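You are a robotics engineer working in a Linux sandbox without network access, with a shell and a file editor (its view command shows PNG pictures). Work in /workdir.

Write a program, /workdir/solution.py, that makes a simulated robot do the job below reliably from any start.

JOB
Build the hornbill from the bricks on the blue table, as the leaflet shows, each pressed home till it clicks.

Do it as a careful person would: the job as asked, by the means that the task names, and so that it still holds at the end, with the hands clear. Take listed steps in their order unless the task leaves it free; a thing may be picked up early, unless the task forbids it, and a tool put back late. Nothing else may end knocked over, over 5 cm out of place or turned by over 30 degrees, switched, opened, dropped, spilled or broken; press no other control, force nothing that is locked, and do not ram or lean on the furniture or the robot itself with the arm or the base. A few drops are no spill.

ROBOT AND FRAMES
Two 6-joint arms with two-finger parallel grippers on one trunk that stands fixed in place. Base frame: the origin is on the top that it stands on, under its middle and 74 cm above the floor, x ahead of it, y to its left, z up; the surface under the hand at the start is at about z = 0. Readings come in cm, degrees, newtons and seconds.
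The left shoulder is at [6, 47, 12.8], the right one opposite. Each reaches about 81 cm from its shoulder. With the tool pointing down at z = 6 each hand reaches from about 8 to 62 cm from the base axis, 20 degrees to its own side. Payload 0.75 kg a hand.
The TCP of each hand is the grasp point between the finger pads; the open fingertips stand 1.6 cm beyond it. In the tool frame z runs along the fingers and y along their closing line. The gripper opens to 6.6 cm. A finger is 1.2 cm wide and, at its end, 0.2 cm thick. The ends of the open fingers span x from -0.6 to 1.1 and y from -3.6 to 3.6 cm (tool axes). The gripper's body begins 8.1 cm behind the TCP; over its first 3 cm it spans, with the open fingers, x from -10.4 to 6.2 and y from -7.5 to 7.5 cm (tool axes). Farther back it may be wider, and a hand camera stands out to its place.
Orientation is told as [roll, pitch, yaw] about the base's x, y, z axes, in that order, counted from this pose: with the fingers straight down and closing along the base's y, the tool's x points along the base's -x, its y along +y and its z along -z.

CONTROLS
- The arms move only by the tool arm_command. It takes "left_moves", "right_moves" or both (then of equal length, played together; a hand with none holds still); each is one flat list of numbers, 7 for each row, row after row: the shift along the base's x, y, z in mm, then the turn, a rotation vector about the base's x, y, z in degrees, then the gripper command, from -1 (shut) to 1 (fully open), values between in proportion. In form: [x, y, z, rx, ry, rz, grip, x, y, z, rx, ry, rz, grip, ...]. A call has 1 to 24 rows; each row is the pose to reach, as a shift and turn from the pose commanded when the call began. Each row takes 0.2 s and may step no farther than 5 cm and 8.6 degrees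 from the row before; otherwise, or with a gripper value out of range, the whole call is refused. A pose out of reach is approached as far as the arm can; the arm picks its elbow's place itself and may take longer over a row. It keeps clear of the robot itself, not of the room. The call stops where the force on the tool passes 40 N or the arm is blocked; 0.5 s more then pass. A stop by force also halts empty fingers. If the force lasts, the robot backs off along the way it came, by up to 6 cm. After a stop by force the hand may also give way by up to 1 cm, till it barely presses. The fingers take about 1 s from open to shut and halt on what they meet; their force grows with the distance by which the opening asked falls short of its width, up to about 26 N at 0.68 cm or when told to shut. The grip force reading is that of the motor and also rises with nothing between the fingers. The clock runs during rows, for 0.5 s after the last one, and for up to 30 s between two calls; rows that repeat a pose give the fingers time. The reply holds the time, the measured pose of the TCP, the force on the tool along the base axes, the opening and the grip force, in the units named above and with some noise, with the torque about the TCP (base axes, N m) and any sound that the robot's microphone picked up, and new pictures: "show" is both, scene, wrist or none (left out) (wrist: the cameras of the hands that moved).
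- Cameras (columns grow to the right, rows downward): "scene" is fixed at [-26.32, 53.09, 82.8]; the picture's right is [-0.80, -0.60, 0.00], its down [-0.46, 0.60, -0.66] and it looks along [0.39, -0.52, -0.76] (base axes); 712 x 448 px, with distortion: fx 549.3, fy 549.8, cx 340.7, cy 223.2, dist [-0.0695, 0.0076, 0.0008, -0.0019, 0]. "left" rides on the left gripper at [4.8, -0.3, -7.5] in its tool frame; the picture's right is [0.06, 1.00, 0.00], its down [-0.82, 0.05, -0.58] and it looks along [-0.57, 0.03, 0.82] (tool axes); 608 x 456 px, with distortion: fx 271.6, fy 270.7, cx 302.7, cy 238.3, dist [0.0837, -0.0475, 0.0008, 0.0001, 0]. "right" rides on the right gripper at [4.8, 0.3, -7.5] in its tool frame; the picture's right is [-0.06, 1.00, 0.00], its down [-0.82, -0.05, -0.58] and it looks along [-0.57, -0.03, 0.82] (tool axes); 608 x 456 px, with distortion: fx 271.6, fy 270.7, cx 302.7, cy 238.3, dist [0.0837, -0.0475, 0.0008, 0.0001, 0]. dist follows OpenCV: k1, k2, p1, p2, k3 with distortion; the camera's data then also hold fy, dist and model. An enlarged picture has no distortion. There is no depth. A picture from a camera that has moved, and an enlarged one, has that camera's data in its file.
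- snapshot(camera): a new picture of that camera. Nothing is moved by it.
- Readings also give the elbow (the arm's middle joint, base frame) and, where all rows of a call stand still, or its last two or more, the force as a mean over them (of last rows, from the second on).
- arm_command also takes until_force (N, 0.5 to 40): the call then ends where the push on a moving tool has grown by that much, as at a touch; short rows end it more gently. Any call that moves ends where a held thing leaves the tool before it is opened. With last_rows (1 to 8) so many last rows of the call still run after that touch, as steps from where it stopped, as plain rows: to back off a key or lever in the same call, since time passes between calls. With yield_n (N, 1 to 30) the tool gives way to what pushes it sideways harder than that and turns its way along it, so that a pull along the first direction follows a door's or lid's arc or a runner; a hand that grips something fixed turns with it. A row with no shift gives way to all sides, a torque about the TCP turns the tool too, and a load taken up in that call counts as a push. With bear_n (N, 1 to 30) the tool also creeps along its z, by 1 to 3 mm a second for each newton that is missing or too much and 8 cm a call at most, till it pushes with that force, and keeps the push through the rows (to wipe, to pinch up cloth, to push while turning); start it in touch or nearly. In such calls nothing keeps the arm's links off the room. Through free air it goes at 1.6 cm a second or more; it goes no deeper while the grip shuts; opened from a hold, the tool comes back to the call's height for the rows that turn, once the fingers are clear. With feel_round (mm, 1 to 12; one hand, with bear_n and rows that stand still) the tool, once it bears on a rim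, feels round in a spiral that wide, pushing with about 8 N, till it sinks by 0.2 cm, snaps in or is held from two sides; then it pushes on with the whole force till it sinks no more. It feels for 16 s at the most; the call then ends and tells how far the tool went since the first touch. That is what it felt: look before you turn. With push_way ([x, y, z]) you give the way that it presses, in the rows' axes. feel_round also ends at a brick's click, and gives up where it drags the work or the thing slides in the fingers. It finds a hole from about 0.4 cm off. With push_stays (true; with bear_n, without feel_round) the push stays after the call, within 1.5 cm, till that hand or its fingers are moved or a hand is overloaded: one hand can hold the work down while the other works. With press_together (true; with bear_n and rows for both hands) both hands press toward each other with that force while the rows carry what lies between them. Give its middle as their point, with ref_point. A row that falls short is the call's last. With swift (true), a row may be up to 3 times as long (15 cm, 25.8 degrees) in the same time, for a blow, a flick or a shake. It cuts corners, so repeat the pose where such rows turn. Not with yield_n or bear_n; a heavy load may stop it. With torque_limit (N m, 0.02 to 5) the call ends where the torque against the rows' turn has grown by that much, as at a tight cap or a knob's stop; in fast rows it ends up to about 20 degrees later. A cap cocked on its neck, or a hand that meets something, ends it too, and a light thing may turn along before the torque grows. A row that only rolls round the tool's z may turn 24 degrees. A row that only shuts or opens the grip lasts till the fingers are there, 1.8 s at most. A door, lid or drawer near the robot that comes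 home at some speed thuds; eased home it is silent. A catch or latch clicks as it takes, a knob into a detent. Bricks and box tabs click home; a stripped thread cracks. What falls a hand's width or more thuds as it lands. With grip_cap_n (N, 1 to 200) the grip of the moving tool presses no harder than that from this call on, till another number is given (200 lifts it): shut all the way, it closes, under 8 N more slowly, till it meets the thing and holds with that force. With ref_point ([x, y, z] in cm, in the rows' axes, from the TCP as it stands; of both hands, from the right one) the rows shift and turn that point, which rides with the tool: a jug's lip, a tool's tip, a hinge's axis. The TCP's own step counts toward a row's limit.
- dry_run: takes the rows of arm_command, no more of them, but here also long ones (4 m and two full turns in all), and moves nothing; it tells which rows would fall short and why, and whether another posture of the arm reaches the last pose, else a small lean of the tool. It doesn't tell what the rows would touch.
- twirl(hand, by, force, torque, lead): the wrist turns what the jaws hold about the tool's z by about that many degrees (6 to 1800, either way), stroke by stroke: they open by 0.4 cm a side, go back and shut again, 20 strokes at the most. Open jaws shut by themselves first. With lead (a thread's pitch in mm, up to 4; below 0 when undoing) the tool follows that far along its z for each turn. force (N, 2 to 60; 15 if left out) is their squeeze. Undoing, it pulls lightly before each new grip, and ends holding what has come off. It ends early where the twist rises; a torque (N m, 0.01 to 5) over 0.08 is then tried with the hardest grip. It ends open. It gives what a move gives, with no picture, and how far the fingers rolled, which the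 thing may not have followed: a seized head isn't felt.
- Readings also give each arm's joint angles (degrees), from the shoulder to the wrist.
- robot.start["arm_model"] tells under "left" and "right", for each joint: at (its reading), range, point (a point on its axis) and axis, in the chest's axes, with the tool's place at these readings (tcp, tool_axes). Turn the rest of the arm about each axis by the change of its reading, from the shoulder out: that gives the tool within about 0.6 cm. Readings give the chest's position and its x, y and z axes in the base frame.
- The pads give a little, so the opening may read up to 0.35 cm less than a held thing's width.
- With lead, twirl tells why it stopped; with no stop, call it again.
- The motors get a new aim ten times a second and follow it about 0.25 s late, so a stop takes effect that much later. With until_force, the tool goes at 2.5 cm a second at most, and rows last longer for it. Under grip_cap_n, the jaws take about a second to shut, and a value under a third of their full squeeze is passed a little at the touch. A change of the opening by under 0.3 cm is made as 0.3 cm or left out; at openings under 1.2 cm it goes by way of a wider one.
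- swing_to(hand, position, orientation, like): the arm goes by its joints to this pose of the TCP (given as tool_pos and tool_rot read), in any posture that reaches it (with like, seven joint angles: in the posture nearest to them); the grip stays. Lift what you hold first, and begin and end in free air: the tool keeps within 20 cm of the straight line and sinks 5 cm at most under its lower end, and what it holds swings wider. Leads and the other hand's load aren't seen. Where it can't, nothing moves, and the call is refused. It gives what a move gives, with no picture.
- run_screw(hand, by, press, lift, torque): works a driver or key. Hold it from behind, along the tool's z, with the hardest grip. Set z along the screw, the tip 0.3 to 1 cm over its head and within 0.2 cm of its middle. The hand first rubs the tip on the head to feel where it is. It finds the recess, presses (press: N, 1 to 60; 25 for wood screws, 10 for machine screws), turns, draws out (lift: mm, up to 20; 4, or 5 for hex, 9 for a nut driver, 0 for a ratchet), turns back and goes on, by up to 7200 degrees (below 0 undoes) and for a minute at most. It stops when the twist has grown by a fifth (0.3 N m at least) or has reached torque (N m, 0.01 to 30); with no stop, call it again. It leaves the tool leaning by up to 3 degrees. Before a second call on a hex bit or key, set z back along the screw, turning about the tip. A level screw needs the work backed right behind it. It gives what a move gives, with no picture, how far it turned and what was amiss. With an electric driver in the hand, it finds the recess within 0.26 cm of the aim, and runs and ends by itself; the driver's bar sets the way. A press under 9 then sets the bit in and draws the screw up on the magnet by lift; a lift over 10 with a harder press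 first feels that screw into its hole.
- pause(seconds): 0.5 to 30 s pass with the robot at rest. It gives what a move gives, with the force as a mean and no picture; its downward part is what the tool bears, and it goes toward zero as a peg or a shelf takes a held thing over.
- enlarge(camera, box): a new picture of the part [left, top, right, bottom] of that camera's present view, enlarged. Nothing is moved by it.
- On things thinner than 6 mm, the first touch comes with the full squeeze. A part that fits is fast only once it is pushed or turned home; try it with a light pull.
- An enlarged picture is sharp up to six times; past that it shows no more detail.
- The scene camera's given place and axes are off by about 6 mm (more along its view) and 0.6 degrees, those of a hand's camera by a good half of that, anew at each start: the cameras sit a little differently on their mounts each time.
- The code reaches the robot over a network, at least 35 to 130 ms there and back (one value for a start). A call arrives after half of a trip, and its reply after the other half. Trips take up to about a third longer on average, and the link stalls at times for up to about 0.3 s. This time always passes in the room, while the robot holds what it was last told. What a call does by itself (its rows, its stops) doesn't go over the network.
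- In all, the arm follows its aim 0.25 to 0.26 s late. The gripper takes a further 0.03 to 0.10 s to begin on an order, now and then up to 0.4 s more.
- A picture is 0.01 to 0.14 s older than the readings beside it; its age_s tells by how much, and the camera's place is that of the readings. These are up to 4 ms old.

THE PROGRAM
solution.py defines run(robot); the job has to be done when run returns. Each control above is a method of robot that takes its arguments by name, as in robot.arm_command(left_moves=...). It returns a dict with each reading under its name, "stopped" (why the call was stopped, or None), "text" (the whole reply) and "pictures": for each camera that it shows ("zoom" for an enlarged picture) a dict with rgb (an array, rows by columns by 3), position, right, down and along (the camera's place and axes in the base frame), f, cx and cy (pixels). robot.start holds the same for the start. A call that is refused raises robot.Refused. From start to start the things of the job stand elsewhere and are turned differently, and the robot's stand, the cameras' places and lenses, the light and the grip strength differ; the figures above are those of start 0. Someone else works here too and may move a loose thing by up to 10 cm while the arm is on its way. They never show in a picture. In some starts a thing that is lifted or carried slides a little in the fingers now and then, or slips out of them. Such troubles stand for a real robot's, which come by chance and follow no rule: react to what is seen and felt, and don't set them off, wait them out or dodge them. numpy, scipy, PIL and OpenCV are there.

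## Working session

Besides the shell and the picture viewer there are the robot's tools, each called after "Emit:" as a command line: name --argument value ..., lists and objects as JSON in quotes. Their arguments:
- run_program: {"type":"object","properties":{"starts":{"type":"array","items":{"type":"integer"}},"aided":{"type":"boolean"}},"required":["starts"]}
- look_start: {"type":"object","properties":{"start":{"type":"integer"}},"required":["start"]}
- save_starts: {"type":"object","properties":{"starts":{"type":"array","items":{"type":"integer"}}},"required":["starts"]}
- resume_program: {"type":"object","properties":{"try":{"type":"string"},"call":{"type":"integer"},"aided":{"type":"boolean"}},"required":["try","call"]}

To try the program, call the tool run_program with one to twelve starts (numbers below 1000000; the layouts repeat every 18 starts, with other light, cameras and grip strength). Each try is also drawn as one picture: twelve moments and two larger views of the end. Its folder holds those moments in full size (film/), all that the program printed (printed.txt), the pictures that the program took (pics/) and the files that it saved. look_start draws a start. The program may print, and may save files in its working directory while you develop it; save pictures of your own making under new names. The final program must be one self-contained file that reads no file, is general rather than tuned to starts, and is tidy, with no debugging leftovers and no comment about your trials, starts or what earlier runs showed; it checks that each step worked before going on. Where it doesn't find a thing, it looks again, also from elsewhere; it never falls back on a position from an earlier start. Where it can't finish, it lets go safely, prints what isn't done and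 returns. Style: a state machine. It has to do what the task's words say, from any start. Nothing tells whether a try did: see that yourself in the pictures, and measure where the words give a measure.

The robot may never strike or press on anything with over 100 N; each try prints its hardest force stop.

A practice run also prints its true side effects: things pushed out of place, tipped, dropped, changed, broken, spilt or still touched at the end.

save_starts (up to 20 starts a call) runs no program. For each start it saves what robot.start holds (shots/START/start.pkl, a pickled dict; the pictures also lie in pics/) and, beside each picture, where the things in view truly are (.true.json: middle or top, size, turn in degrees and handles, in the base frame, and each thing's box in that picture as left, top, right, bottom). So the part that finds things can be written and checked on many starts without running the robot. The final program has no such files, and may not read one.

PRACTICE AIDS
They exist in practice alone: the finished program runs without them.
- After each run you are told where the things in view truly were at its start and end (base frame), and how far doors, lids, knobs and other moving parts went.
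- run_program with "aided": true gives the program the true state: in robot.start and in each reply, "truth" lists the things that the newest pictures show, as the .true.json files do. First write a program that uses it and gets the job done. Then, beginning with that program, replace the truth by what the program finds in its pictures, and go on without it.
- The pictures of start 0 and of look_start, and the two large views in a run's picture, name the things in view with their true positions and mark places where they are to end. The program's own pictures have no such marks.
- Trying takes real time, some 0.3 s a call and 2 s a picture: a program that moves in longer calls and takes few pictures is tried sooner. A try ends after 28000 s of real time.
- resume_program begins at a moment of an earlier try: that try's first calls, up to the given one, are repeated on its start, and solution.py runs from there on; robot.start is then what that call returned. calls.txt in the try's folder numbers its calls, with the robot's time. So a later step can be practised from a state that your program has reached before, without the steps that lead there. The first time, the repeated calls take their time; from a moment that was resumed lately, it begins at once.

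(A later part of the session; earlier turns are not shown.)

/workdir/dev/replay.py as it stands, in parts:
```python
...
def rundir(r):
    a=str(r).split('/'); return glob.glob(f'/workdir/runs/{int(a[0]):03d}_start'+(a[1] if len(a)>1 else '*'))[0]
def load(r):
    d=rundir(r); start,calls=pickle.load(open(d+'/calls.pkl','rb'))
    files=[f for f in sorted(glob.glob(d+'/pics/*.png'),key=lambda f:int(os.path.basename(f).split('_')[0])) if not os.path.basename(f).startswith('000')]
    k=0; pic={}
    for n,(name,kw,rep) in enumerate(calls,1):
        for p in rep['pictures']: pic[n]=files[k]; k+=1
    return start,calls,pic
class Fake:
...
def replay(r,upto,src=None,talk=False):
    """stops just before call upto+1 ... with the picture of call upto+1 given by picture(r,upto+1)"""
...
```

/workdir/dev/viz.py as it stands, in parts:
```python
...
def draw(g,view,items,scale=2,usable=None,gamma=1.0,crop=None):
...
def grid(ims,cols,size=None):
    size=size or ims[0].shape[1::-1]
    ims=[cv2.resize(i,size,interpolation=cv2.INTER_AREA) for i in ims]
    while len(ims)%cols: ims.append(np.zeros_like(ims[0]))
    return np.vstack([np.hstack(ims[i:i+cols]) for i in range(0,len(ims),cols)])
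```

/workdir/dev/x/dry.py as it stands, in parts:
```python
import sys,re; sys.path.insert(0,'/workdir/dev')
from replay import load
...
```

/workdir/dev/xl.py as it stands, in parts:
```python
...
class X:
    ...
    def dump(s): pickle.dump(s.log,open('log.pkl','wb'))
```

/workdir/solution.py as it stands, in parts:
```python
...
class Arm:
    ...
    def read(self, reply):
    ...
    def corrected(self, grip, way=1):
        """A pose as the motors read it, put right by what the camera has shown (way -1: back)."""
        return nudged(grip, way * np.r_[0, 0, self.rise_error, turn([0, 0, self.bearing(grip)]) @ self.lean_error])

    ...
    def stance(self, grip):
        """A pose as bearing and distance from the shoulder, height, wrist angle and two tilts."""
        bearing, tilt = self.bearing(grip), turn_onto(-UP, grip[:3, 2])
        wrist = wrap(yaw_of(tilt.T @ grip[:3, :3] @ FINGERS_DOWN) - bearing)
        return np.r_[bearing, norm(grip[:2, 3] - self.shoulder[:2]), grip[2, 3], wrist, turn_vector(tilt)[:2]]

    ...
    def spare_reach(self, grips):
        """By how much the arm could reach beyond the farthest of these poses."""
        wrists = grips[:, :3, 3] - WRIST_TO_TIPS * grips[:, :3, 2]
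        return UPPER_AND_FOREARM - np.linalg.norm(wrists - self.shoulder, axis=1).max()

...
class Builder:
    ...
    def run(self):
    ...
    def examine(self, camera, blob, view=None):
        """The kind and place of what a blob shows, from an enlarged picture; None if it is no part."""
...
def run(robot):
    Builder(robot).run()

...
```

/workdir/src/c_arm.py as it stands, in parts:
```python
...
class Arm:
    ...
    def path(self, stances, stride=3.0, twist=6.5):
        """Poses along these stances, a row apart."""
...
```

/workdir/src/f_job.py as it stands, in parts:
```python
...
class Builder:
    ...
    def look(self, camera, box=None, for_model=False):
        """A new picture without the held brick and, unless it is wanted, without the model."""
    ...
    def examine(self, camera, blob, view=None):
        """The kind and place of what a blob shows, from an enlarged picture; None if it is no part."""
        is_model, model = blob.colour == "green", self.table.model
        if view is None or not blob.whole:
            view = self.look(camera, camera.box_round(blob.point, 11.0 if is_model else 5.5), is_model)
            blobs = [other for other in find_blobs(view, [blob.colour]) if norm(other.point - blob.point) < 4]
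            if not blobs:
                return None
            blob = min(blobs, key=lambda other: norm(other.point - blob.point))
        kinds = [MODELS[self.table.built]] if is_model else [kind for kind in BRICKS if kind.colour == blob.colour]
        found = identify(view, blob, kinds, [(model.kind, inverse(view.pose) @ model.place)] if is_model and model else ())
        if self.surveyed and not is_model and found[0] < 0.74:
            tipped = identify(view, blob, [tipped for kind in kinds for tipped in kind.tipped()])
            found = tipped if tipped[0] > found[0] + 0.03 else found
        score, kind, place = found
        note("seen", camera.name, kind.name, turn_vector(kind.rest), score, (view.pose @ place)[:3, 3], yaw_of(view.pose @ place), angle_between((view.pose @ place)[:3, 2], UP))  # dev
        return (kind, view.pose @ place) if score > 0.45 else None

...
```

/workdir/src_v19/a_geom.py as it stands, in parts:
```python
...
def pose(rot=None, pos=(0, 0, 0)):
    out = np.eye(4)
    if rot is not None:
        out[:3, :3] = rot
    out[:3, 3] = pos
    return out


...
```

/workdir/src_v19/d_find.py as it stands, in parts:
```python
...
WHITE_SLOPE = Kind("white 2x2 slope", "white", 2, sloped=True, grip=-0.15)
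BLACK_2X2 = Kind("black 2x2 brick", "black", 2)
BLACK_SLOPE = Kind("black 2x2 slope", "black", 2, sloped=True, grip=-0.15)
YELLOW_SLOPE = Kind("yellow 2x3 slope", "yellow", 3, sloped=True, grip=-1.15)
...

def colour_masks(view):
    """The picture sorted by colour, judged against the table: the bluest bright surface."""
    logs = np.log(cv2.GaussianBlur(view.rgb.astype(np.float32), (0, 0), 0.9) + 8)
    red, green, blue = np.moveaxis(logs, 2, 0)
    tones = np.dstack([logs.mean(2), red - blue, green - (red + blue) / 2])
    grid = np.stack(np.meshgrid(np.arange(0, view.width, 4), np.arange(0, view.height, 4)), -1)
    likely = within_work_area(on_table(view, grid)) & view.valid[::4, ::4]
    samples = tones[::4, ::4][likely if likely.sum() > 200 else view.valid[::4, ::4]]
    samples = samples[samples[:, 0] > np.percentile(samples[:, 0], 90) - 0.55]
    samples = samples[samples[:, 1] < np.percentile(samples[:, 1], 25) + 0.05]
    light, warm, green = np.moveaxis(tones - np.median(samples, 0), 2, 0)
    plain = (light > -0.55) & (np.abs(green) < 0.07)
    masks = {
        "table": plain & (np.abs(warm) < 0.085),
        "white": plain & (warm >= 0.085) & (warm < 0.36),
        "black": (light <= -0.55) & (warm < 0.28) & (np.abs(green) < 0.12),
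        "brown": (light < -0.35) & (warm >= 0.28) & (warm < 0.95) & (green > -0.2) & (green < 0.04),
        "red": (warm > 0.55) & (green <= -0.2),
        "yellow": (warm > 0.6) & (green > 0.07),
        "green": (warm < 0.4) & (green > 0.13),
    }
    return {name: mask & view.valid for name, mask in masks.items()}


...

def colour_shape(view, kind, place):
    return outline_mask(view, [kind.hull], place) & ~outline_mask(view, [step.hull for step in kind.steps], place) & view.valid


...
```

View /workdir/v/a.png

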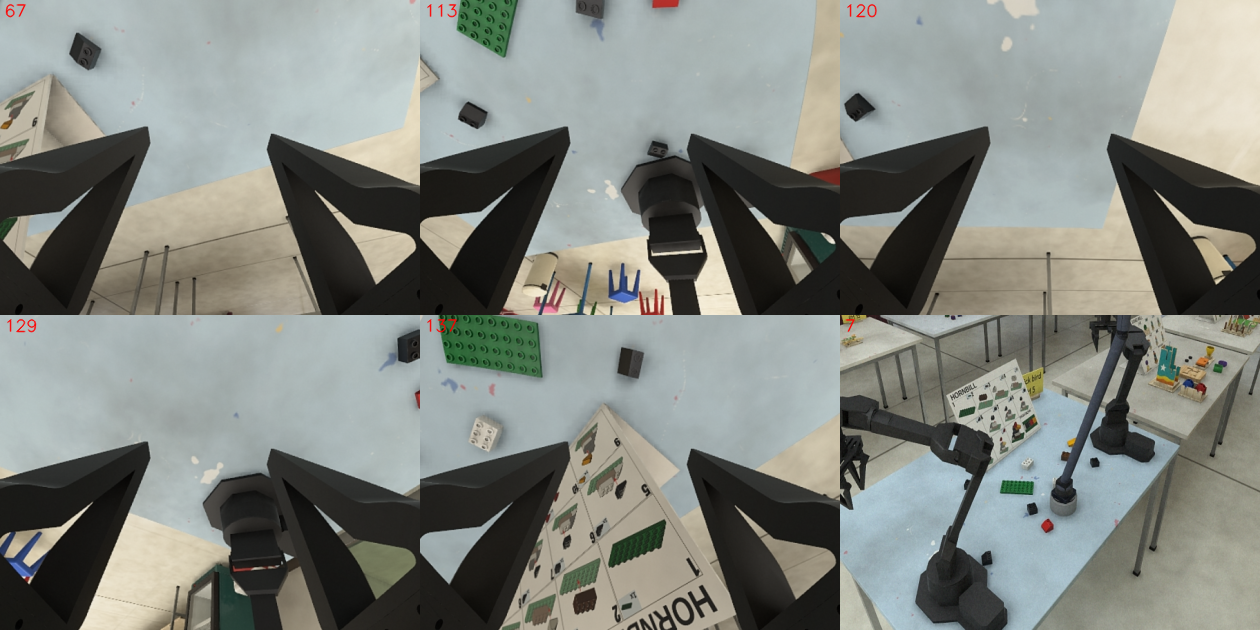

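```bash
cd /workdir && cat dev/viz.py | head -30; python - <<'E'
import sys,cv2,numpy as np; sys.path.insert(0,'dev')
from replay import *
ims=[]
for n in (7,113):
    g,b,fk=replay('22/3',n-1)
    cam=b.scene if n==7 else b.eyes[b.arms[0]]
    fk.n=n-1; v=cam.look()
    m=g['colour_masks'](v)['black']
    p=g['project'](v,np.array([4.9,34.1,1.0])).astype(int)
    sl=np.s_[p[1]-40:p[1]+40,p[0]-50:p[0]+50]
    ims+= [cv2.resize(v.rgb[sl][:,:,::-1],(400,320),interpolation=0),cv2.resize(np.dstack([m[sl]*255]*3).astype(np.uint8),(400,320),interpolation=0)]
cv2.imwrite('v/a.png',np.hstack(ims))
E
awk '$1>=252 && $1<=275' runs/022_start11/log.txt | cut -c1-150; awk '$1>=340 && $1<=361' runs/022_start11/log.txt | cut -c1-150;
```

```text
import glob,pickle,time,sys,json
def load_src(g, names=None):
    for f in sorted(glob.glob('/workdir/src/*.py')):
        if names is None or f.split('/')[-1][0] in names: exec(compile(open(f).read(),f,'exec'),g)
import numpy as np, cv2
np.set_printoptions(precision=2, suppress=True, linewidth=170)
def draw(g,view,items,scale=2,usable=None,gamma=1.0,crop=None):
    im=view.rgb[:,:,::-1]
    if gamma!=1: im=(255*(im/255.)**gamma).astype(np.uint8)
    im=cv2.resize(im,None,fx=scale,fy=scale,interpolation=cv2.INTER_CUBIC)
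    for it in items:
        parts,place=it[:2]; screens=it[2] if len(it)>2 else ()
        p,t,k=g['visible_edges'](view,parts,place,screens)
        if not len(p): continue
        sup=g['edge_support'](view,place,p,t)
        for (u,v),s in zip(view.pixels(g['carry'](place,p)),sup):
            cv2.circle(im,(int(((u+.5)*scale-.5)*16),int(((v+.5)*scale-.5)*16)),int(8*scale),(0,255,255) if s>.5 else (255,0,255),-1,cv2.LINE_AA,4)
    if crop: im=im[crop[1]*scale:crop[3]*scale,crop[0]*scale:crop[2]*scale]
    return im
def grid(ims,cols,size=None):
    size=size or ims[0].shape[1::-1]
    ims=[cv2.resize(i,size,interpolation=cv2.INTER_AREA) for i in ims]
    while len(ims)%cols: ims.append(np.zeros_like(ims[0]))
    return np.vstack([np.hstack(ims[i:i+cols]) for i in range(0,len(ims),cols)])
 254   hold 0.95 [-0.01 0.01 0.02 -0.16 0.30 -0.15] [-0.22 -0.01 0.72]
 254   sight 0.82 [0.10 -0.31 0.25 -0.29 -0.64 0.12]
 254   MISS [-3.58 3.68 32.36] [3.64 2.59 0.57] F [-3.90 4.10 0.50] lag [-3.71 -0.01 -4.82]
 254 learn green base plate [-0.12 0.06 0.00] lean [-2.01 -3.81 0.00] 0.10
 256   hold 0.94 [0.01 -0.00 -0.00 0.02 0.06 0.03] [-0.22 -0.01 0.72]
 256   sight 0.83 [-0.04 -0.00 -0.10 -0.10 0.14 -0.09]
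 256   MISS [0.13 -2.06 9.60] [-0.29 -0.50 -0.27] F [0.40 -0.40 1.40] lag [0.12 -1.88 -0.45]
 258   hold 0.94 [0.00 -0.01 -0.00 0.17 -0.01 0.08] [-0.21 -0.01 0.72]
 258   sight 0.84 [0.01 0.02 -0.01 0.02 0.03 -0.06]
 258   MISS [-0.76 -0.95 3.59] [-0.58 0.19 0.06] F [0.50 1.30 7.20] lag [-0.45 -0.75 1.42]
 258 state press left 4
 259   push 10 [-1.00 -0.10 10.20] 0.37 
 260   push 15 [1.90 -2.10 16.70] 0.37 
 262   hold 0.92 [-0.00 0.01 0.01 -0.17 0.03 -0.13] [-0.22 -0.01 0.72]
 262   sight 0.84 [-0.07 0.15 -0.02 -0.07 -0.05 0.28]
 262   MISS [-0.92 -0.79 3.49] [-0.13 0.22 -0.59] F [-0.60 1.10 3.10] lag [-0.90 1.68 -0.28]
 262 state fit_on left 4
 263   hold 0.94 [-0.00 -0.00 -0.00 0.03 -0.05 0.04] [-0.22 -0.01 0.72]
 263   sight 0.84 [0.00 0.00 -0.00 0.01 -0.00 0.01]
 263   MISS [-0.92 -0.80 3.51] [-0.18 0.18 -0.63] F [-0.60 1.10 3.10] lag [-0.90 1.68 -0.28]
 263 state press left 4
 264   push 10 [1.30 -1.00 10.10] 0.35 
 265   push 15 [0.40 -2.20 15.90] 0.35 
 266   push 20 [-0.60 -0.10 18.10] 0.33 
 267   push 25 [-0.50 -0.10 22.70] 0.32 
 268   push 29 [-0.70 0.30 27.20] 0.32 
 269   push 32 [-0.50 0.60 27.80] 0.32 
 270   push 35 [0.30 -0.60 30.40] 0.25 
 271   push 38 [-0.70 1.40 30.90] 0.25 
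 273   hold 0.94 [-0.02 0.00 -0.14 -0.39 -0.75 0.18] [-0.23 -0.01 0.58]
 273   sight 0.84 [-0.00 0.01 0.02 0.08 -0.06 -0.10]
 273   MISS [-1.21 -0.26 3.33] [0.33 -0.43 -1.12] F [0.20 -1.80 2.20] lag [-0.63 0.47 -0.37]
 273 state fit_on left 4
 274   hold 0.94 [0.00 -0.00 -0.01 0.00 -0.13 0.04] [-0.22 -0.01 0.57]
 274   sight 0.84 [-0.00 -0.01 -0.00 -0.02 0.06 0.02]
 274   MISS [-1.24 -0.24 3.47] [0.34 -0.63 -1.18] F [0.20 -1.80 2.20] lag [-0.63 0.47 -0.37]
 274 state press left 4
 275   push 10 [0.30 0.80 9.50] 0.35 
 340   push 10 [1.40 -2.00 11.30] 0.37 
 341   push 15 [-1.60 0.30 15.40] 0.37 
 343   hold 0.92 [0.00 -0.00 -0.00 -0.01 -0.06 0.02] [-0.22 -0.00 0.55]
 343   sight 0.84 [-0.04 0.10 0.01 -0.02 -0.09 0.20]
 343   MISS [0.06 -1.00 3.56] [0.30 0.16 0.59] F [-0.40 -0.40 3.00] lag [-0.69 1.31 -0.08]
 343 state fit_on left 4
 344   hold 0.93 [0.00 0.00 -0.00 -0.03 -0.02 0.00] [-0.22 -0.00 0.55]
 344   sight 0.84 [0.00 -0.00 0.00 -0.01 -0.02 -0.00]
 344   MISS [0.06 -1.00 3.57] [0.34 0.15 0.59] F [-0.40 -0.40 3.00] lag [-0.69 1.31 -0.08]
 344 state press left 4
 345   push 10 [-2.40 0.80 9.10] 0.36 
 346   push 15 [-0.30 -0.30 14.70] 0.36 
 348   hold 0.94 [0.00 0.00 0.00 -0.06 0.06 0.06] [-0.22 -0.00 0.55]
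 348   sight 0.84 [-0.13 0.10 0.01 0.02 0.01 0.57]
 348   MISS [0.37 -0.04 2.95] [0.98 0.19 -0.25] F [-1.30 0.50 1.10] lag [-1.12 2.08 -0.46]
 348 state release left 4
 350 state inspect left 4
 351   sight 0.73 [-0.02 -0.06 -0.01 0.11 0.09 0.01]
 351   HOME 0.92 [0.26 -0.22 2.79] [0.67 0.69 -0.28] False
 351 state tamp left 4
 356   push 12 [0.10 -1.00 7.80] 0.13 
 357    >> ['heard: click']
 357   push 20 [1.60 -1.40 15.50] -0.00 click
 360 state inspect left 4
 361   sight 0.83 [-0.06 0.12 -0.03 -0.19 -0.10 0.22]
 361   HOME 0.84 [-0.10 -0.11 -0.16] [0.09 -0.10 -0.27] True
 361 state choose left 5
```

View /workdir/v/a.png

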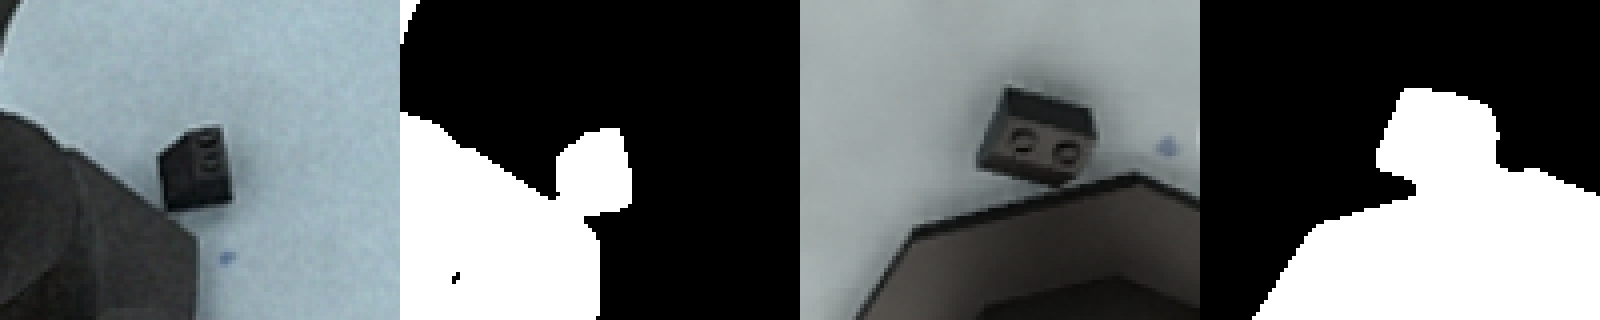

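```bash
cd /workdir && python - <<'E'
import glob,re
from collections import defaultdict
R=defaultdict(list)
for f in sorted(glob.glob('runs/022*/log.txt')):
    cur=None
    for l in open(f):
        w=l.split()
        if 'MISS' in l:
            m=re.findall(r'\[([^\]]*)\]',l)[0].split(); last='%.1f/%.1f'%((float(m[0])**2+float(m[1])**2)**.5,float(m[2]))
            if cur is not None and len(cur)>1: cur.append('-> '+last); cur=None
        if ' state press' in l: cur=[last]; R[int(w[4])+1].append(cur)
        if w[1:2]==['push'] and cur is not None: cur.append('%d'%round(100*float(w[6])))
for s in sorted(R):
    print(s,' | '.join(' '.join(c) for c in R[s][:9]))
E
```

```text
1 0.1/3.4 30 29 27 -1 -> 0.1/-0.1 | 0.2/3.2 28 28 26 23 -2 -> 0.2/-0.1 | 0.1/3.5 30 30 28 4 1 -> 0.1/-0.1 | 0.1/3.4 30 29 27 0 0 0 -1 -> 0.2/-0.1 | 0.1/3.4 31 30 27 -3 -> 0.2/-0.1 | 0.2/3.2 28 24 22 -2 -3 -> 0.1/-0.1 | 0.1/3.4 28 27 26 -3 -> 0.1/0.0 | 0.2/3.3 29 28 25 0 0 -1 -2 -5 -> 0.1/-0.1
2 0.3/3.0 28 0 -> 0.1/0.3 | 0.4/3.3 29 1 -> 0.4/0.0 | 0.4/3.6 25 -2 -> 0.4/-0.2 | 0.3/3.0 12 -2 -> 0.3/0.1 | 0.4/4.4 27 11 -1 -2 -5 -> 0.2/0.1 | 0.2/3.6 32 6 5 3 -> 0.1/0.4 | 0.4/3.2 26 -1 -> 0.2/0.1
3 0.1/3.7 36 33 7 6 5 -> 0.2/0.3 | 0.1/3.5 29 28 -1 -> 0.1/-0.1 | 0.2/3.8 33 32 3 2 -> 0.2/0.1 | 0.4/4.2 30 27 0 -1 -3 -5 -> 0.1/0.1 | 0.2/3.6 28 25 10 0 -> 0.2/0.2 | 0.1/3.7 34 30 1 1 0 -> 0.1/0.2 | 0.2/3.1 27 26 0 -1 -> 0.1/-0.1
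4 0.5/3.6 20 10 -7 -> 0.6/-0.9 | 0.4/3.1 25 8 1 1 -1 -4 -> 0.7/-0.7 | 0.3/3.9 29 0 -> 0.6/0.9 | 0.3/4.2 29 21 -1 -> 0.4/-0.3 | 0.3/3.2 27 24 -1 -3 -> 0.4/-0.3 | 0.2/3.1 24 -3 -4 -> 0.5/-0.6 | 0.5/3.4 29 -1 -> 0.4/-0.3
5 0.2/3.0 17 -3 -> 0.4/-0.4 | 1.2/3.6 37 37 -> 1.2/3.5 | 1.2/3.5 35 35 33 32 32 32 25 25 -> 1.2/3.3 | 1.3/3.5 35 35 36 -> 1.3/3.4 | 1.3/3.4 34 35 -> 1.0/3.4 | 1.0/3.4 33 34 35 -> 0.9/3.4 | 0.9/3.4 34 34 35 35 -> 0.6/3.5 | 0.6/3.5 34 35 -> 0.7/3.5 | 0.7/3.5 34 34 35 35 36 -> 1.2/3.5
6 0.8/3.1 26 7 1 -3 -> 0.8/-0.5 | 1.5/3.5 29 10 -1 -> 0.7/-0.2 | 0.6/3.3 26 -1 -1 -5 -> 0.4/-0.2 | 0.9/3.0 26 -2 -> 0.3/-0.1 | 0.9/3.5 26 23 -1 -2 -3 -> 0.1/0.1
7 0.5/3.0 24 3 -2 -> 0.5/-0.6 | 0.4/3.7 27 -2 -6 -> 0.3/-0.5 | 0.4/3.3 23 -4 -> 0.4/-0.3 | 0.5/3.0 22 0 -7 -> 0.4/-0.6
8 0.4/3.9 20 6 -> 0.2/0.9 | 0.2/1.2 -4 -> 0.4/-0.3 | 0.1/0.2 | 0.3/3.0 17 -1 -> 0.4/-0.3
9 0.5/2.9 23 1 -2 -> 0.7/-0.4 | 0.2/3.3 25 1 1 -1 -> 0.5/-0.3 | 0.2/3.6 25 4 3 0 -> 0.3/0.0 | 0.5/2.7 25 17 -6 -6 -8 -> 0.7/-0.3
```

```bash
cd /workdir && python - <<'E'
import sys,re,numpy as np; sys.path.insert(0,'dev')
from replay import *
for r,upto in (('22/1',272),('22/5',317),('22/10',255)):
    g={}; exec(compile(open(rundir(r)+'/solution.py').read().split('# ---- dev only')[0],'sol','exec'),g); fk=Fake(r,upto); g['note']=lambda *a:None
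    f0=g['Arm'].can_take; seen=set()
    def ct(s,grips):
        out=f0(s,grips); t=fk.calls[fk.n-1][2]['text']
        sp=[s.spare_reach(np.array([s.corrected(x,-1)])) for x in grips]; sp0=[s.spare_reach(np.array([x])) for x in grips]
        m=re.search(r'row (\d+): (.*?); short by ([\d.]+)',t)
        if m:
            k=int(m[1])-1; key=(m[2][:10],round(sp[k],1))
            if key not in seen: seen.add(key); print(r,fk.n,m[2][:24],m[3],'spare motor %.2f true %.2f'%(sp[k],sp0[k]),'prev %.2f'%sp[k-1],'stance',s.stance(grips[k]))
        elif min(sp)<3: print(r,fk.n,'ok with',round(min(sp),2))
        return out
    g['Arm'].can_take=ct
    b=g['Builder'](fk)
    try: b.run()
    except Stop: pass
print(fk.start['arm_model']['left'])
E
python - <<'E'
import json,glob,numpy as np
for i in range(18):
    for f in glob.glob(f'/workdir/shots/{i}/pics/*.true.json'):
        t=[x for x in json.load(open(f)) if 'plate' in x['name']]
        if t: c=t[0]['centre']; print(i,c[:2],t[0]['yaw'],'%.1f %.1f'%(np.hypot(c[0]-6,c[1]-47),np.hypot(c[0]-6,c[1]+47)),end=' | '); break
E
```

```text
22/1 63 the arm would meet the r 2.4 spare motor 39.44 true 39.44 prev 33.93 stance [ 71.22  14.98   0.75 -54.25  -4.38  14.35]
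22/1 64 the arm would meet the r 0.6 spare motor 36.67 true 36.67 prev 30.90 stance [ 71.22  14.98   0.75 125.75  -8.17  26.78]
22/1 67 the arm would meet the r 0.4 spare motor 38.74 true 38.74 prev 33.14 stance [ 71.22  14.98   0.9  -54.25 -13.39  -4.09]
22/1 72 the arm would meet the r 2.3 spare motor 40.79 true 41.79 prev 35.79 stance [ 64.32  15.75   0.75 -44.1    0.     0.  ]
22/1 159 ok with 0.64
22/1 160 ok with 0.57
22/1 163 ok with 1.24
22/1 164 ok with 0.08
22/1 176 ok with 0.79
22/1 263 joint 5 at its end (1 is 6.5 spare motor -0.56 true 0.21 prev 1.07 stance [  65.14   53.85   17.82 -139.05    0.11   -0.31]
22/1 266 the arm is stretched 2.5 spare motor -0.89 true -0.09 prev 4.49 stance [  82.99   55.1    15.93 -162.75    0.25   -0.17]
22/1 269 the arm is stretched 2.7 spare motor -0.98 true -0.19 prev 4.24 stance [  82.99   55.1    16.17 -162.75    0.25   -0.17]
22/1 270 joint 5 at its end (1 is 1.8 spare motor 0.55 true 1.28 prev 3.14 stance [  82.99   50.87   21.11 -162.75    0.25   -0.17]
22/5 29 ok with 2.11
22/5 33 ok with 2.39
22/5 66 ok with 2.64
22/5 109 ok with 0.97
22/5 114 ok with 1.28
22/5 126 ok with 1.73
22/5 146 ok with 1.97
22/5 221 the arm would meet the r 0.8 spare motor 40.81 true 40.97 prev 35.84 stance [-40.36  16.69   0.75 -53.24   0.     0.  ]
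22/5 282 ok with 0.3
22/5 288 the arm is stretched 0.5 spare motor -0.09 true 0.33 prev 20.94 stance [75.59 53.23 14.85 -9.74 -4.75  0.78]
22/5 289 ok with 1.25
22/5 299 the arm is stretched 1.4 spare motor 0.31 true 0.87 prev 3.06 stance [73.72 55.91 11.1  -8.77  0.01 -0.19]
22/5 301 the arm is stretched 0.8 spare motor 1.01 true 1.58 prev 5.07 stance [73.72 54.44 13.   -8.77  0.01 -0.19]
22/5 303 the arm is stretched 0.9 spare motor 0.91 true 1.48 prev 4.64 stance [73.72 54.44 13.26 -8.77  0.01 -0.19]
22/5 306 the arm is stretched 1.5 spare motor 0.73 true 1.30 prev 3.89 stance [73.72 54.51 13.55 -8.77  0.01 -0.19]
22/5 308 the arm is stretched 0.3 spare motor 1.39 true 1.97 prev 4.59 stance [73.72 53.37 14.55 -8.77  0.01 -0.19]
22/5 314 the arm is stretched 1.1 spare motor 0.83 true 1.40 prev 4.32 stance [73.72 54.48 13.36 -8.77  0.01 -0.19]
22/5 315 the arm is stretched 1.8 spare motor 0.54 true 1.11 prev 3.11 stance [73.72 54.66 13.69 -8.77  0.01 -0.19]
22/10 68 the arm is stretched 4.2 spare motor -0.99 true -0.99 prev 0.73 stance [-69.41  55.66  16.47 -86.71   0.19  -0.01]
22/10 71 the arm is stretched 2.4 spare motor -2.05 true -2.05 prev 1.91 stance [-73.68  57.01  16.   -90.06   0.22   0.  ]
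22/10 88 the arm is stretched 3.6 spare motor -0.72 true -0.72 prev 0.58 stance [-73.68  54.01  19.23 -90.06   0.22   0.  ]
22/10 128 the arm is stretched 3.6 spare motor -1.09 true -1.09 prev 0.46 stance [-69.47  55.68  16.68 -86.71   0.18  -0.  ]
22/10 188 the arm is stretched 0.9 spare motor -1.15 true -1.15 prev 0.26 stance [-69.48  55.68  16.85 -86.69   0.16  -0.01]
22/10 230 ok with -2.05
22/10 236 ok with -0.35
22/10 248 the arm is stretched 0.8 spare motor 0.20 true 1.17 prev 0.79 stance [-81.92  57.46   5.5  -77.54  -0.4   -0.68]
22/10 249 the arm is stretched 0.3 spare motor 0.55 true 1.38 prev 1.71 stance [-79.16  56.4    9.   -71.8   -0.77  -0.77]
22/10 252 the arm is stretched 3.0 spare motor -0.61 true 0.22 prev 0.55 stance [-81.92  57.46   9.   -77.54  -0.4   -0.68]
{'at': [41.57, 11.04, 0.0, 79.7, 0.09, 90.5, 41.25], 'range': [[-175.0, 175.0], [-104.0, 70.0], [0.0, 0.0], [2.0, 178.0], [-175.0, 175.0], [-105.0, 126.0], [-175.0, 175.0]], 'point': [[6.0, 47.0, -4.8], [6.0, 47.0, 0.0], [6.0, 47.0, 0.0], [14.67, 39.31, 28.31], [29.63, 26.04, 28.05], [37.11, 19.41, 27.92], [36.93, 19.55, 17.45]], 'axis': [[0.0, 0.0, -1.0], [0.6635, 0.7481, 0.0], [0.0, 0.0, 0.0], [0.6635, 0.7481, 0.0], [-0.7481, 0.6635, 0.0129], [0.6635, 0.7482, -0.0016], [0.0173, -0.0132, 0.9998]], 'slides': [False, False, False, False, False, False, False], 'tcp': [36.77, 19.67, 7.95], 'tool_axes': [[-0.9999, 0.0047, 0.0166], [0.0049, 0.9999, 0.0132], [-0.0165, 0.0132, -0.9998]]}Traceback (most recent call last):
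  File "<stdin>", line 4, in <module>
TypeError: string indices must be integers, not 'str'
```

```bash
cd /workdir && cat dev/data.py; python - <<'E'
import json,glob,numpy as np
for i in range(18):
    for f in glob.glob(f'/workdir/shots/{i}/pics/*.true.json'):
        j=json.load(open(f)); j=j if isinstance(j,list) else []
        t=[x for x in j if isinstance(x,dict) and 'plate' in x['name']]
        if t: c=t[0]['centre']; print(i,c[:2],t[0]['yaw'],'%.1f %.1f'%(np.hypot(c[0]-6,c[1]-47),np.hypot(c[0]-6,c[1]+47)),end=' | '); break
E
ls dev
```

```text
from viz import *
def D(i): return pickle.load(open(glob.glob(f'/workdir/runs/01[234]_start{i}/data.pkl')[0],'rb'))
data.py
e1.py
e2.py
e3.py
e4.py
e5.py
e6.py
e7.py
e8.py
e9.py
ed.py
head.py
mont.py
replay.py
resume.py
strokes.py
sum.py
t1.py
t2.py
t3.py
t4.py
t5.py
t6.py
t7.py
t8.py
viz.py
x
xl.py
xl2.py
xl3.py
xl4.py
```

```bash
cd /workdir && ls shots/3 shots/3/pics; head -c 300 shots/3/pics/*scene*.true.json; echo; cat dev/t8.py | head -50; python - <<'E'
import json,glob,numpy as np
for i in range(18):
    for f in glob.glob(f'/workdir/shots/{i}/**/*.true.json',recursive=True):
        j=json.load(open(f))
        while isinstance(j,dict): j=[v for v in j.values() if isinstance(v,list)][0]
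        t=[x for x in j if isinstance(x,dict) and 'plate' in x['name']]
        if t: c=t[0]['centre']; print(i,c[:2],t[0]['yaw'],'%.1f %.1f'%(np.hypot(c[0]-6,c[1]-47),np.hypot(c[0]-6,c[1]+47)),end=' | '); break
E
```

```text
shots/3:
pics
start.pkl

shots/3/pics:
000_left.json
000_left.png
000_left.true.json
000_right.json
000_right.png
000_right.true.json
000_scene.json
000_scene.png
000_scene.true.json
{"time_s": 0.0, "things": [{"name": "green base plate", "centre": [19.3, 4.5, 0.5], "size": [12.8, 6.4, 1.1], "yaw": 37.0, "tilt": 0, "foot_top_z": [0.0, 1.1], "box": [271, 235, 328, 256]}, {"name": "brown two-by-four brick", "centre": [14.0, -22.7, 1.2], "size": [6.4, 3.2, 2.3], "yaw": -155.0, "til
from data import *
load_src(globals(),'abcd')
ims=[]
for i in range(18):
    d=D(i); a=View(d['start']['pictures']['scene']); b=View(d['scene']['pictures']['scene'])
    la,lb=[cv2.GaussianBlur(v.rgb.mean(2),(0,0),1.5) for v in(a,b)]
    b.rgb=np.where((la>1.3*lb)[...,None],a.rgb,b.rgb)
    t=time.time(); W,s=find_leaflet(b)
    T=[o for c in('scene','left','right') for o in json.load(open(f'../shots/{i}/pics/000_{c}.true.json'))['things'] if o['name']=='leaflet']
    print(i,round(s,2),W[:2,3],round(yaw_of(W)),T and (W[:2,3]-T[0]['centre'][:2],round(yaw_of(W)-T[0]['yaw']-90)),round(time.time()-t,1))
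    if i in(1,3,6,8,14,17): ims.append(draw(globals(),b,[([(LEAFLET,np.eye(4))],inverse(b.pose)@W)],1))
cv2.imwrite('../v/a.png',grid(ims,3,(600,378)))
0 [28.7, -2.1] -145.0 54.1 50.3 | 1 [13.9, 6.8] 102.0 41.0 54.4 | 2 [16.0, 3.5] -17.0 44.6 51.5 | 3 [19.3, 4.5] 37.0 44.5 53.2 | 4 [22.9, -11.5] -110.0 60.9 39.3 | 5 [21.8, 6.4] -114.0 43.6 55.7 | 6 [29.8, -4.7] -10.0 56.9 48.5 | 7 [17.3, -11.1] -125.0 59.2 37.6 | 8 [26.1, 9.5] -88.0 42.5 60.0 | 9 [39.3, -6.1] 123.0 62.7 52.7 | 10 [19.1, -8.2] 20.0 56.7 41.0 | 11 [27.4, 9.2] 6.0 43.4 60.1 | 12 [16.5, 20.6] -78.0 28.4 68.4 | 13 [31.7, -4.4] 176.0 57.5 49.8 | 14 [38.3, 12.4] -166.0 47.3 67.6 | 15 [31.3, 0.2] -100.0 53.2 53.6 | 16 [14.6, -9.8] 116.0 57.4 38.2 | 17 [30.5, -4.0] -45.0 56.6 49.5 | 
```

```bash
cd /workdir && (awk '$1>=228 && $1<=262' runs/022_start2/log.txt; echo; awk '$1>=30 && $1<=50' runs/022_start6/log.txt; echo;  awk '($1>=26 && $1<=50) || ($1>=129 && $1<=145) || ($1>=393 && $1<=445)' runs/022_start11/log.txt) | grep -v "state choose\|state deliver\|learn\|  off\|down " | cut -c1-140
```

```text
 228   sight 0.81 [-0.02 0.00 0.01 0.03 0.13 -0.01]
 228   HOME 0.82 [0.41 0.09 -1.28] [0.32 0.81 -0.38] True
 229 plan black 2x2 brick left 0.50 [-49.71 42.30 0.75 73.50 0.00 0.00]   
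 229 state approach left 6
 232 seen left black 2x2 brick [0.00 0.00 0.00] 0.87 [33.37 14.58 -0.11] 23.37 0.25
 233 plan black 2x2 brick left 0.00 [-49.80 42.39 0.75 73.17 -0.00 -0.00]   
 233 state grasp left 6
 236   sight 0.05 [0.03 -0.02 -0.15 -0.47 -0.05 0.26]
 238 plan black 2x2 brick left 0.50 [-49.80 42.39 0.75 73.17 -0.00 -0.00]   
 238 state approach left 6
 243 seen left black 2x2 slope [0.00 0.00 0.00] 0.93 [41.42 8.60 -0.21] 31.64 0.66
 243 state survey left 6
 248 seen scene white 2x2 slope [0.00 0.00 0.00] 0.07 [3.59 1.09 0.56] 146.73 2.17
 249 seen scene white 2x3 brick [90.00 0.00 0.00] 0.28 [29.08 37.74 -0.56] -94.89 15.09
 251 seen scene black 2x2 brick [0.00 0.00 0.00] 0.93 [41.86 8.90 -1.22] 32.09 0.83
 252 plan black 2x2 brick left 1.27 [-47.19 51.95 0.75 -100.72 0.00 0.00]   
 252 state approach left 6
 256 seen left black 2x2 brick [0.00 0.00 0.00] 0.88 [41.39 8.59 0.17] 31.44 0.81
 257 plan black 2x2 brick left 0.75 [-47.37 52.11 0.75 -101.18 -0.00 -0.00]   
 257 state grasp left 6
 260   sight 0.90 [-0.06 0.03 -0.06 0.22 0.21 -0.02]
 262   sight 0.89 [-0.01 -0.00 0.00 0.01 0.04 -0.01]

  30 plan brown 2x4 brick right 0.50 [34.48 21.14 0.75 91.80 0.00 0.00]   
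  30 state approach right 0
  33 seen right brown 2x4 brick [0.00 0.00 0.00] 0.85 [21.95 -36.52 -0.18] 125.85 0.33
  34 plan brown 2x4 brick right 0.00 [33.24 19.04 0.75 92.60 0.00 0.00]   
  34 state grasp right 0
  37   sight 0.90 [0.08 -0.01 -0.08 -0.65 0.67 -0.13]
  39   sight 0.89 [0.02 -0.04 0.05 -0.07 -0.08 -0.27]
  41   sight 0.89 [0.03 0.02 0.02 0.04 -0.08 -0.01]
  42   gap 3.04
  44   hold 0.93 [-0.03 -0.00 0.03 -0.11 -0.06 -0.22] [0.13 0.00 0.68]
  44 state fit_on right 0
  47   hold 0.83 [-0.03 -0.01 0.65 0.17 -1.57 0.24] [0.14 0.01 1.33]
  47   sight 0.87 [0.11 0.11 0.10 0.20 -0.10 -0.71]
  47   MISS [2.86 1.01 22.08] [0.25 -2.80 1.37] F [0.50 0.60 1.60] lag [-1.44 0.35 -10.45]
  48 spot cost 0.00

  26 seen scene white 2x2 slope [0.00 0.00 0.00] 0.13 [26.69 47.94 0.49] -42.57 5.09
  28 seen right white 2x2 slope [0.00 0.00 0.00] 0.16 [26.83 45.50 -0.04] -99.51 2.53
  29 seen right white 2x2 slope [0.00 0.00 0.00] 0.77 [29.50 22.57 -0.15] 42.29 1.17
  30 seen right white 2x3 brick [0.00 0.00 0.00] 0.49 [-13.12 13.09 -0.06] 91.18 0.40
  32 plan brown 2x4 brick right 4.50 [67.62 29.18 0.75 7.29 0.00 0.00]   
  32 state approach right 0
  35 seen right brown 2x4 brick [0.00 0.00 0.00] 0.85 [18.25 -21.56 -0.06] 75.78 1.54
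  36 plan brown 2x4 brick right 4.00 [63.99 28.03 0.75 11.80 0.00 0.00]   
  36 state grasp right 0
  39   sight 0.20 [1.63 0.34 0.33 -0.20 0.60 -0.35]
  41 plan brown 2x4 brick right 4.50 [63.99 28.03 0.75 11.80 0.00 0.00]   
  41 state approach right 0
  45 seen right brown 2x4 brick [0.00 0.00 0.00] 0.86 [23.98 -24.97 -0.00] 79.22 1.49
  46 plan brown 2x4 brick right 4.00 [50.82 28.66 0.75 28.39 0.00 0.00]   
  46 state grasp right 0
  49   sight 0.84 [-0.05 0.04 0.04 -0.03 0.13 0.04]
 129   sight 0.86 [-0.04 -0.18 -0.01 0.18 0.06 0.17]
 129   HOME 0.90 [0.10 -0.02 0.24] [-0.30 -0.52 0.02] True
 130 plan white 2x3 brick left 0.50 [-119.35 38.96 0.75 30.53 0.00 0.00]   
 130 state approach left 2
 135 state survey left 2
 140 seen scene white 2x2 slope [0.00 0.00 0.00] 0.15 [28.59 48.08 0.52] -48.60 5.53
 141 plan white 2x3 brick right 6.46 [30.15 46.14 0.75 -146.47 13.44 -6.65]   
 141 state approach right 2
 145 seen right white 2x3 brick [0.00 0.00 0.00] 0.90 [45.60 -25.73 -0.04] 154.32 0.65
 393   sight 0.89 [-0.06 -0.04 -0.07 0.00 0.11 0.21]
 393   HOME 0.94 [0.04 0.03 -0.25] [-0.38 -0.21 0.22] True
 397 plan black 2x2 brick right 4.80 [68.98 37.30 0.75 -39.08 0.00 0.00]   
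 397 state approach right 6
 401 seen right black 2x2 brick [0.00 180.00 0.00] 0.91 [18.85 -13.66 -0.50] 29.76 6.16
 402 plan black 2x2 brick right 4.11 [69.22 35.54 0.43 -40.04 -16.96 27.19]   TIPPED
 402 state grasp right 6
 405   sight 0.70 [-0.15 0.19 0.36 0.34 2.38 0.23]
 407   sight 0.89 [-0.08 -0.04 -0.05 -0.63 1.53 0.02]
 409   sight 0.92 [0.00 0.01 0.05 0.10 0.99 -0.11]
 410   gap 3.08
 412   hold 0.98 [0.07 0.01 0.01 -0.39 0.65 -0.66] [-0.35 0.00 0.86]
 412 spot cost 0.42
 416   hold 0.99 [0.00 0.01 0.02 -0.53 0.45 -0.09] [-0.34 -0.00 0.87]
 425 plan black 2x2 brick left 0.93 [-73.35 53.25 0.75 -55.84 0.00 0.00]   
 425 state approach left 6
 429 seen left black 2x2 brick [0.00 -90.00 0.00] 0.94 [20.80 -2.71 -0.29] 144.81 0.41
 430 plan black 2x2 brick left 0.98 [-73.50 51.79 0.80 38.29 5.73 8.58]   TIPPED
 430 state grasp left 6
 433   sight 0.87 [0.19 -0.01 0.13 0.37 -0.80 -0.25]
 435   sight 0.60 [-0.02 0.11 -0.02 0.10 1.05 -0.29]
 437   sight 0.70 [0.02 -0.06 0.02 -0.36 -0.67 -0.01]
 438   gap 3.08
 440   hold 0.86 [0.05 0.00 0.04 0.02 0.20 0.02] [0.16 0.00 1.05]
 440 spot cost 0.04
 443   hold 0.92 [-0.05 0.00 -0.01 0.13 -0.84 0.01] [0.20 0.01 1.05]
```

```bash
cd /workdir && python - <<'E'
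import json,glob
for i in range(18):
    s=set()
    for f in glob.glob(f'/workdir/shots/{i}/pics/*.true.json'):
        for x in json.load(open(f))['things']:
            if x.get('tilt') and 'brick' in x['name']: s.add((x['name'],x['tilt'],tuple(x['centre'])))
    if s: print(i,s)
E
python dev/replay.py 22/11 v/a.png 4 380 401 405 412 416 429 433 440 443; python dev/replay.py 22/2 v/b.png 4 380 232 236 241-243; grep -n "seen.*black 2x2 brick" runs/022_start11/log.txt | cut -c1-130
```

```text
11:  13 seen scene black 2x2 brick [0.00 0.00 0.00] 0.85 [4.97 13.05 -1.53] 75.25 0.15
13:  15 seen scene black 2x2 brick [0.00 0.00 0.00] 0.86 [18.21 -13.55 -1.81] 29.90 1.33
264: 241 seen left black 2x2 brick [0.00 0.00 0.00] 0.84 [7.06 14.44 -0.15] 77.40 0.33
505: 401 seen right black 2x2 brick [0.00 180.00 0.00] 0.91 [18.85 -13.66 -0.50] 29.76 6.16
529: 429 seen left black 2x2 brick [0.00 -90.00 0.00] 0.94 [20.80 -2.71 -0.29] 144.81 0.41
553: 453 seen left black 2x2 brick [0.00 0.00 0.00] 0.94 [9.35 19.67 -0.09] 71.47 0.69
```

View /workdir/v/a.png

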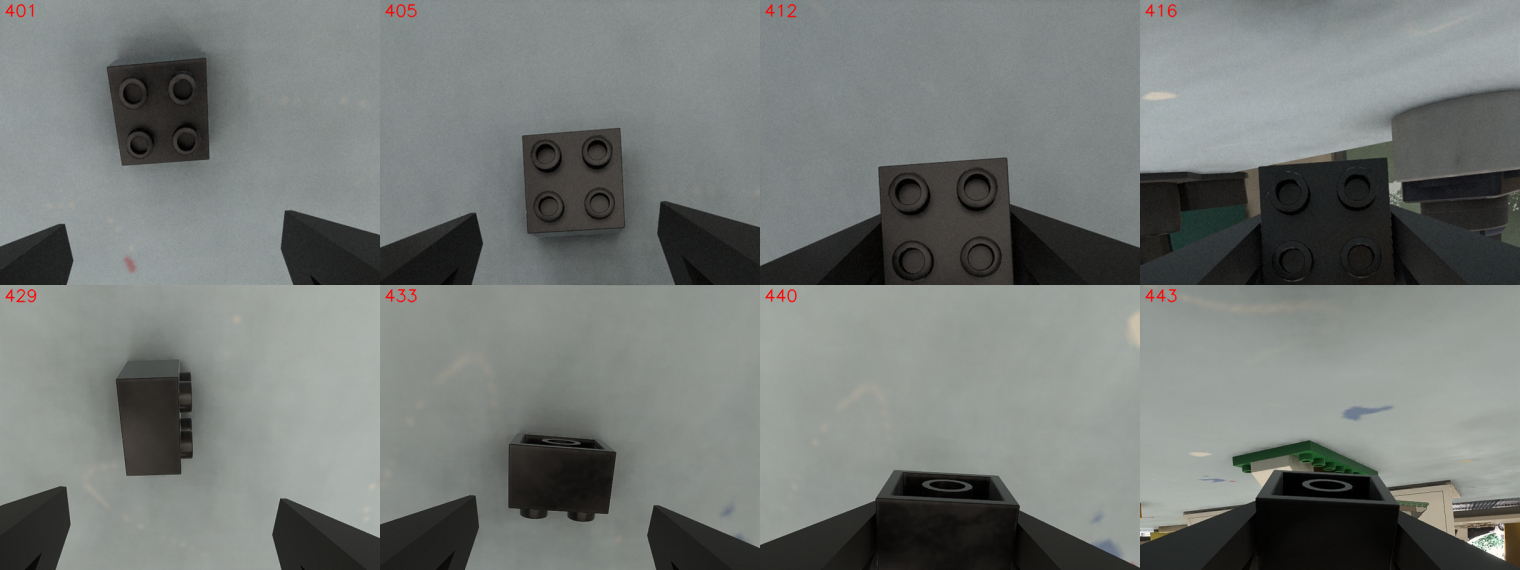

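```bash
cd /workdir && python - <<'E'
import sys,cv2,numpy as np; sys.path.insert(0,'dev')
from replay import *
from viz import draw,grid
ims=[]
for r,n,arm,col in (('22/11',401,1,'black'),('22/2',243,0,'black')):
    g,b,fk=replay(r,n-1); fk.n=n-1
    cam=b.eyes[b.arms[arm]]; v=b.look(cam,(0,0,10,10))
    for bl in g['find_blobs'](v,[col]):
      for k in (g['BLACK_2X2'],g['BLACK_SLOPE']):
        s,kk,p=g['identify'](v,bl,[k]); print(r,k.name,round(s,2),(v.pose@p)[:3,3],g['angle_between']((v.pose@p)[:3,2],g['UP']), g['overlap'](bl.mask,g['colour_shape'](v,kk,p)))
        ims.append(draw(g,v,[(kk.parts,p)],1,gamma=0.6))
cv2.imwrite('v/a.png',grid(ims,2,(608,456)))
E
```

```text
22/11 black 2x2 brick 0.73 [ 18.77 -13.66   0.05] 5.792997741183657 0.9652229147643813
22/11 black 2x2 slope 0.73 [ 18.74 -13.59  -0.01] 6.183171229871151 0.9608889245457098
22/2 black 2x2 brick 0.93 [41.42  8.6  -0.21] 0.641050099454129 0.9274432965206032
22/2 black 2x2 slope 0.93 [41.42  8.6  -0.21] 0.658565369431286 0.9276636180068892
```

View /workdir/v/a.png

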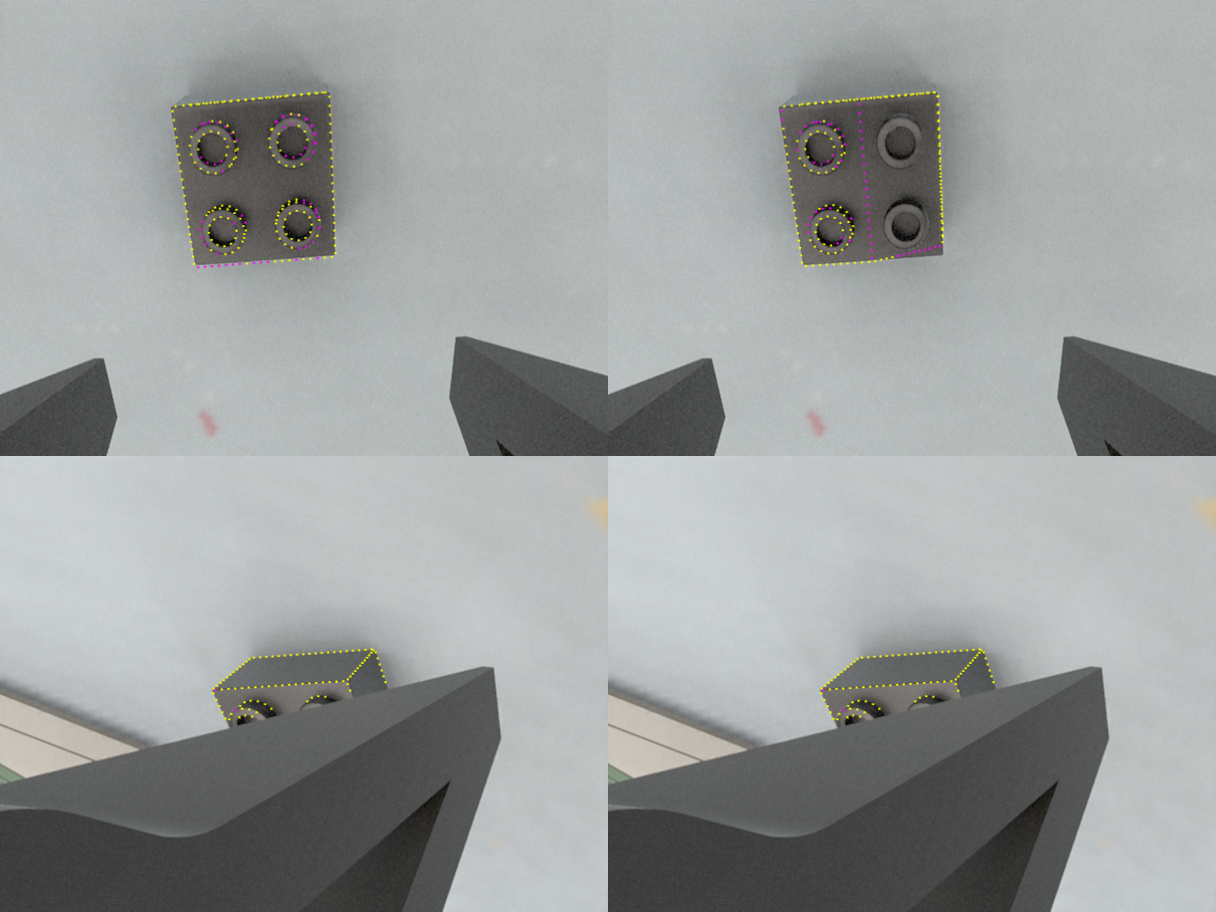

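```bash
cd /workdir && cat > dev/collect.py <<'E'
"""collect.py RUN/START ... : pickles the inputs of every examine() -> v/looks_RUN_START.pkl"""
import sys,pickle; sys.path.insert(0,'/workdir/dev')
from replay import *
for r in sys.argv[1:]:
    g={}; exec(compile(open(rundir(r)+'/solution.py').read().split('# ---- dev only')[0],'sol','exec'),g); fk=Fake(r,10**9); g['note']=lambda *a:None
    f0=g['identify']; out=[]
    def ident(view,blob,kinds,hunches=()):
        res=f0(view,blob,kinds,hunches)
        if blob.colour!='green' and kinds[0].upright is kinds[0]:
            out.append(dict(run=r,n=fk.n,cam=fk.calls[fk.n-1][1]['camera'],pic=fk.pic[fk.n],f=view.f,c=view.c,valid=np.packbits(view.valid),pose=view.pose,colour=blob.colour,point=blob.point,res=(res[0],res[1].name,res[2])))
        return res
    g['identify']=ident
    try: g['Builder'](fk).run()
    except Stop: pass
    pickle.dump(out,open('/workdir/v/looks_'+r.replace('/','_')+'.pkl','wb')); print(r,len(out))
E
(python dev/collect.py 22/1 22/2 22/3 22/5 19/0 19/4 > /tmp/c1.txt 2>&1 &  python dev/collect.py 22/6 22/8 22/10 22/11 19/7 19/9 > /tmp/c2.txt 2>&1; wait); cat /tmp/c1.txt /tmp/c2.txt
```

```text
Not done: the black 2x2 slope took too many tries. Still to go on: black 2x2 slope, black 2x2 brick, yellow 2x3 slope, red 2x2 slope
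22/1 17
The hornbill is built.
22/2 25
Not done: the black 2x2 slope can't be reached. Still to go on: black 2x2 slope, black 2x2 brick, yellow 2x3 slope, red 2x2 slope
22/3 81
Not done: the black 2x2 brick took too many tries. Still to go on: black 2x2 brick, yellow 2x3 slope, red 2x2 slope
22/5 22
The hornbill is built.
19/0 23
The hornbill is built.
19/4 33
The hornbill is built.
22/6 22
The hornbill is built.
22/8 30
Not done: the white 2x2 slope took too many tries. Still to go on: white 2x2 slope, white 2x3 brick, black 2x2 slope, black 2x2 brick, black 2x2 slope, black 2x2 brick, yellow 2x3 slope, red 2x2 slope
22/10 15
The hornbill is built.
22/11 30
The hornbill is built.
19/7 31
The hornbill is built.
19/9 23
```

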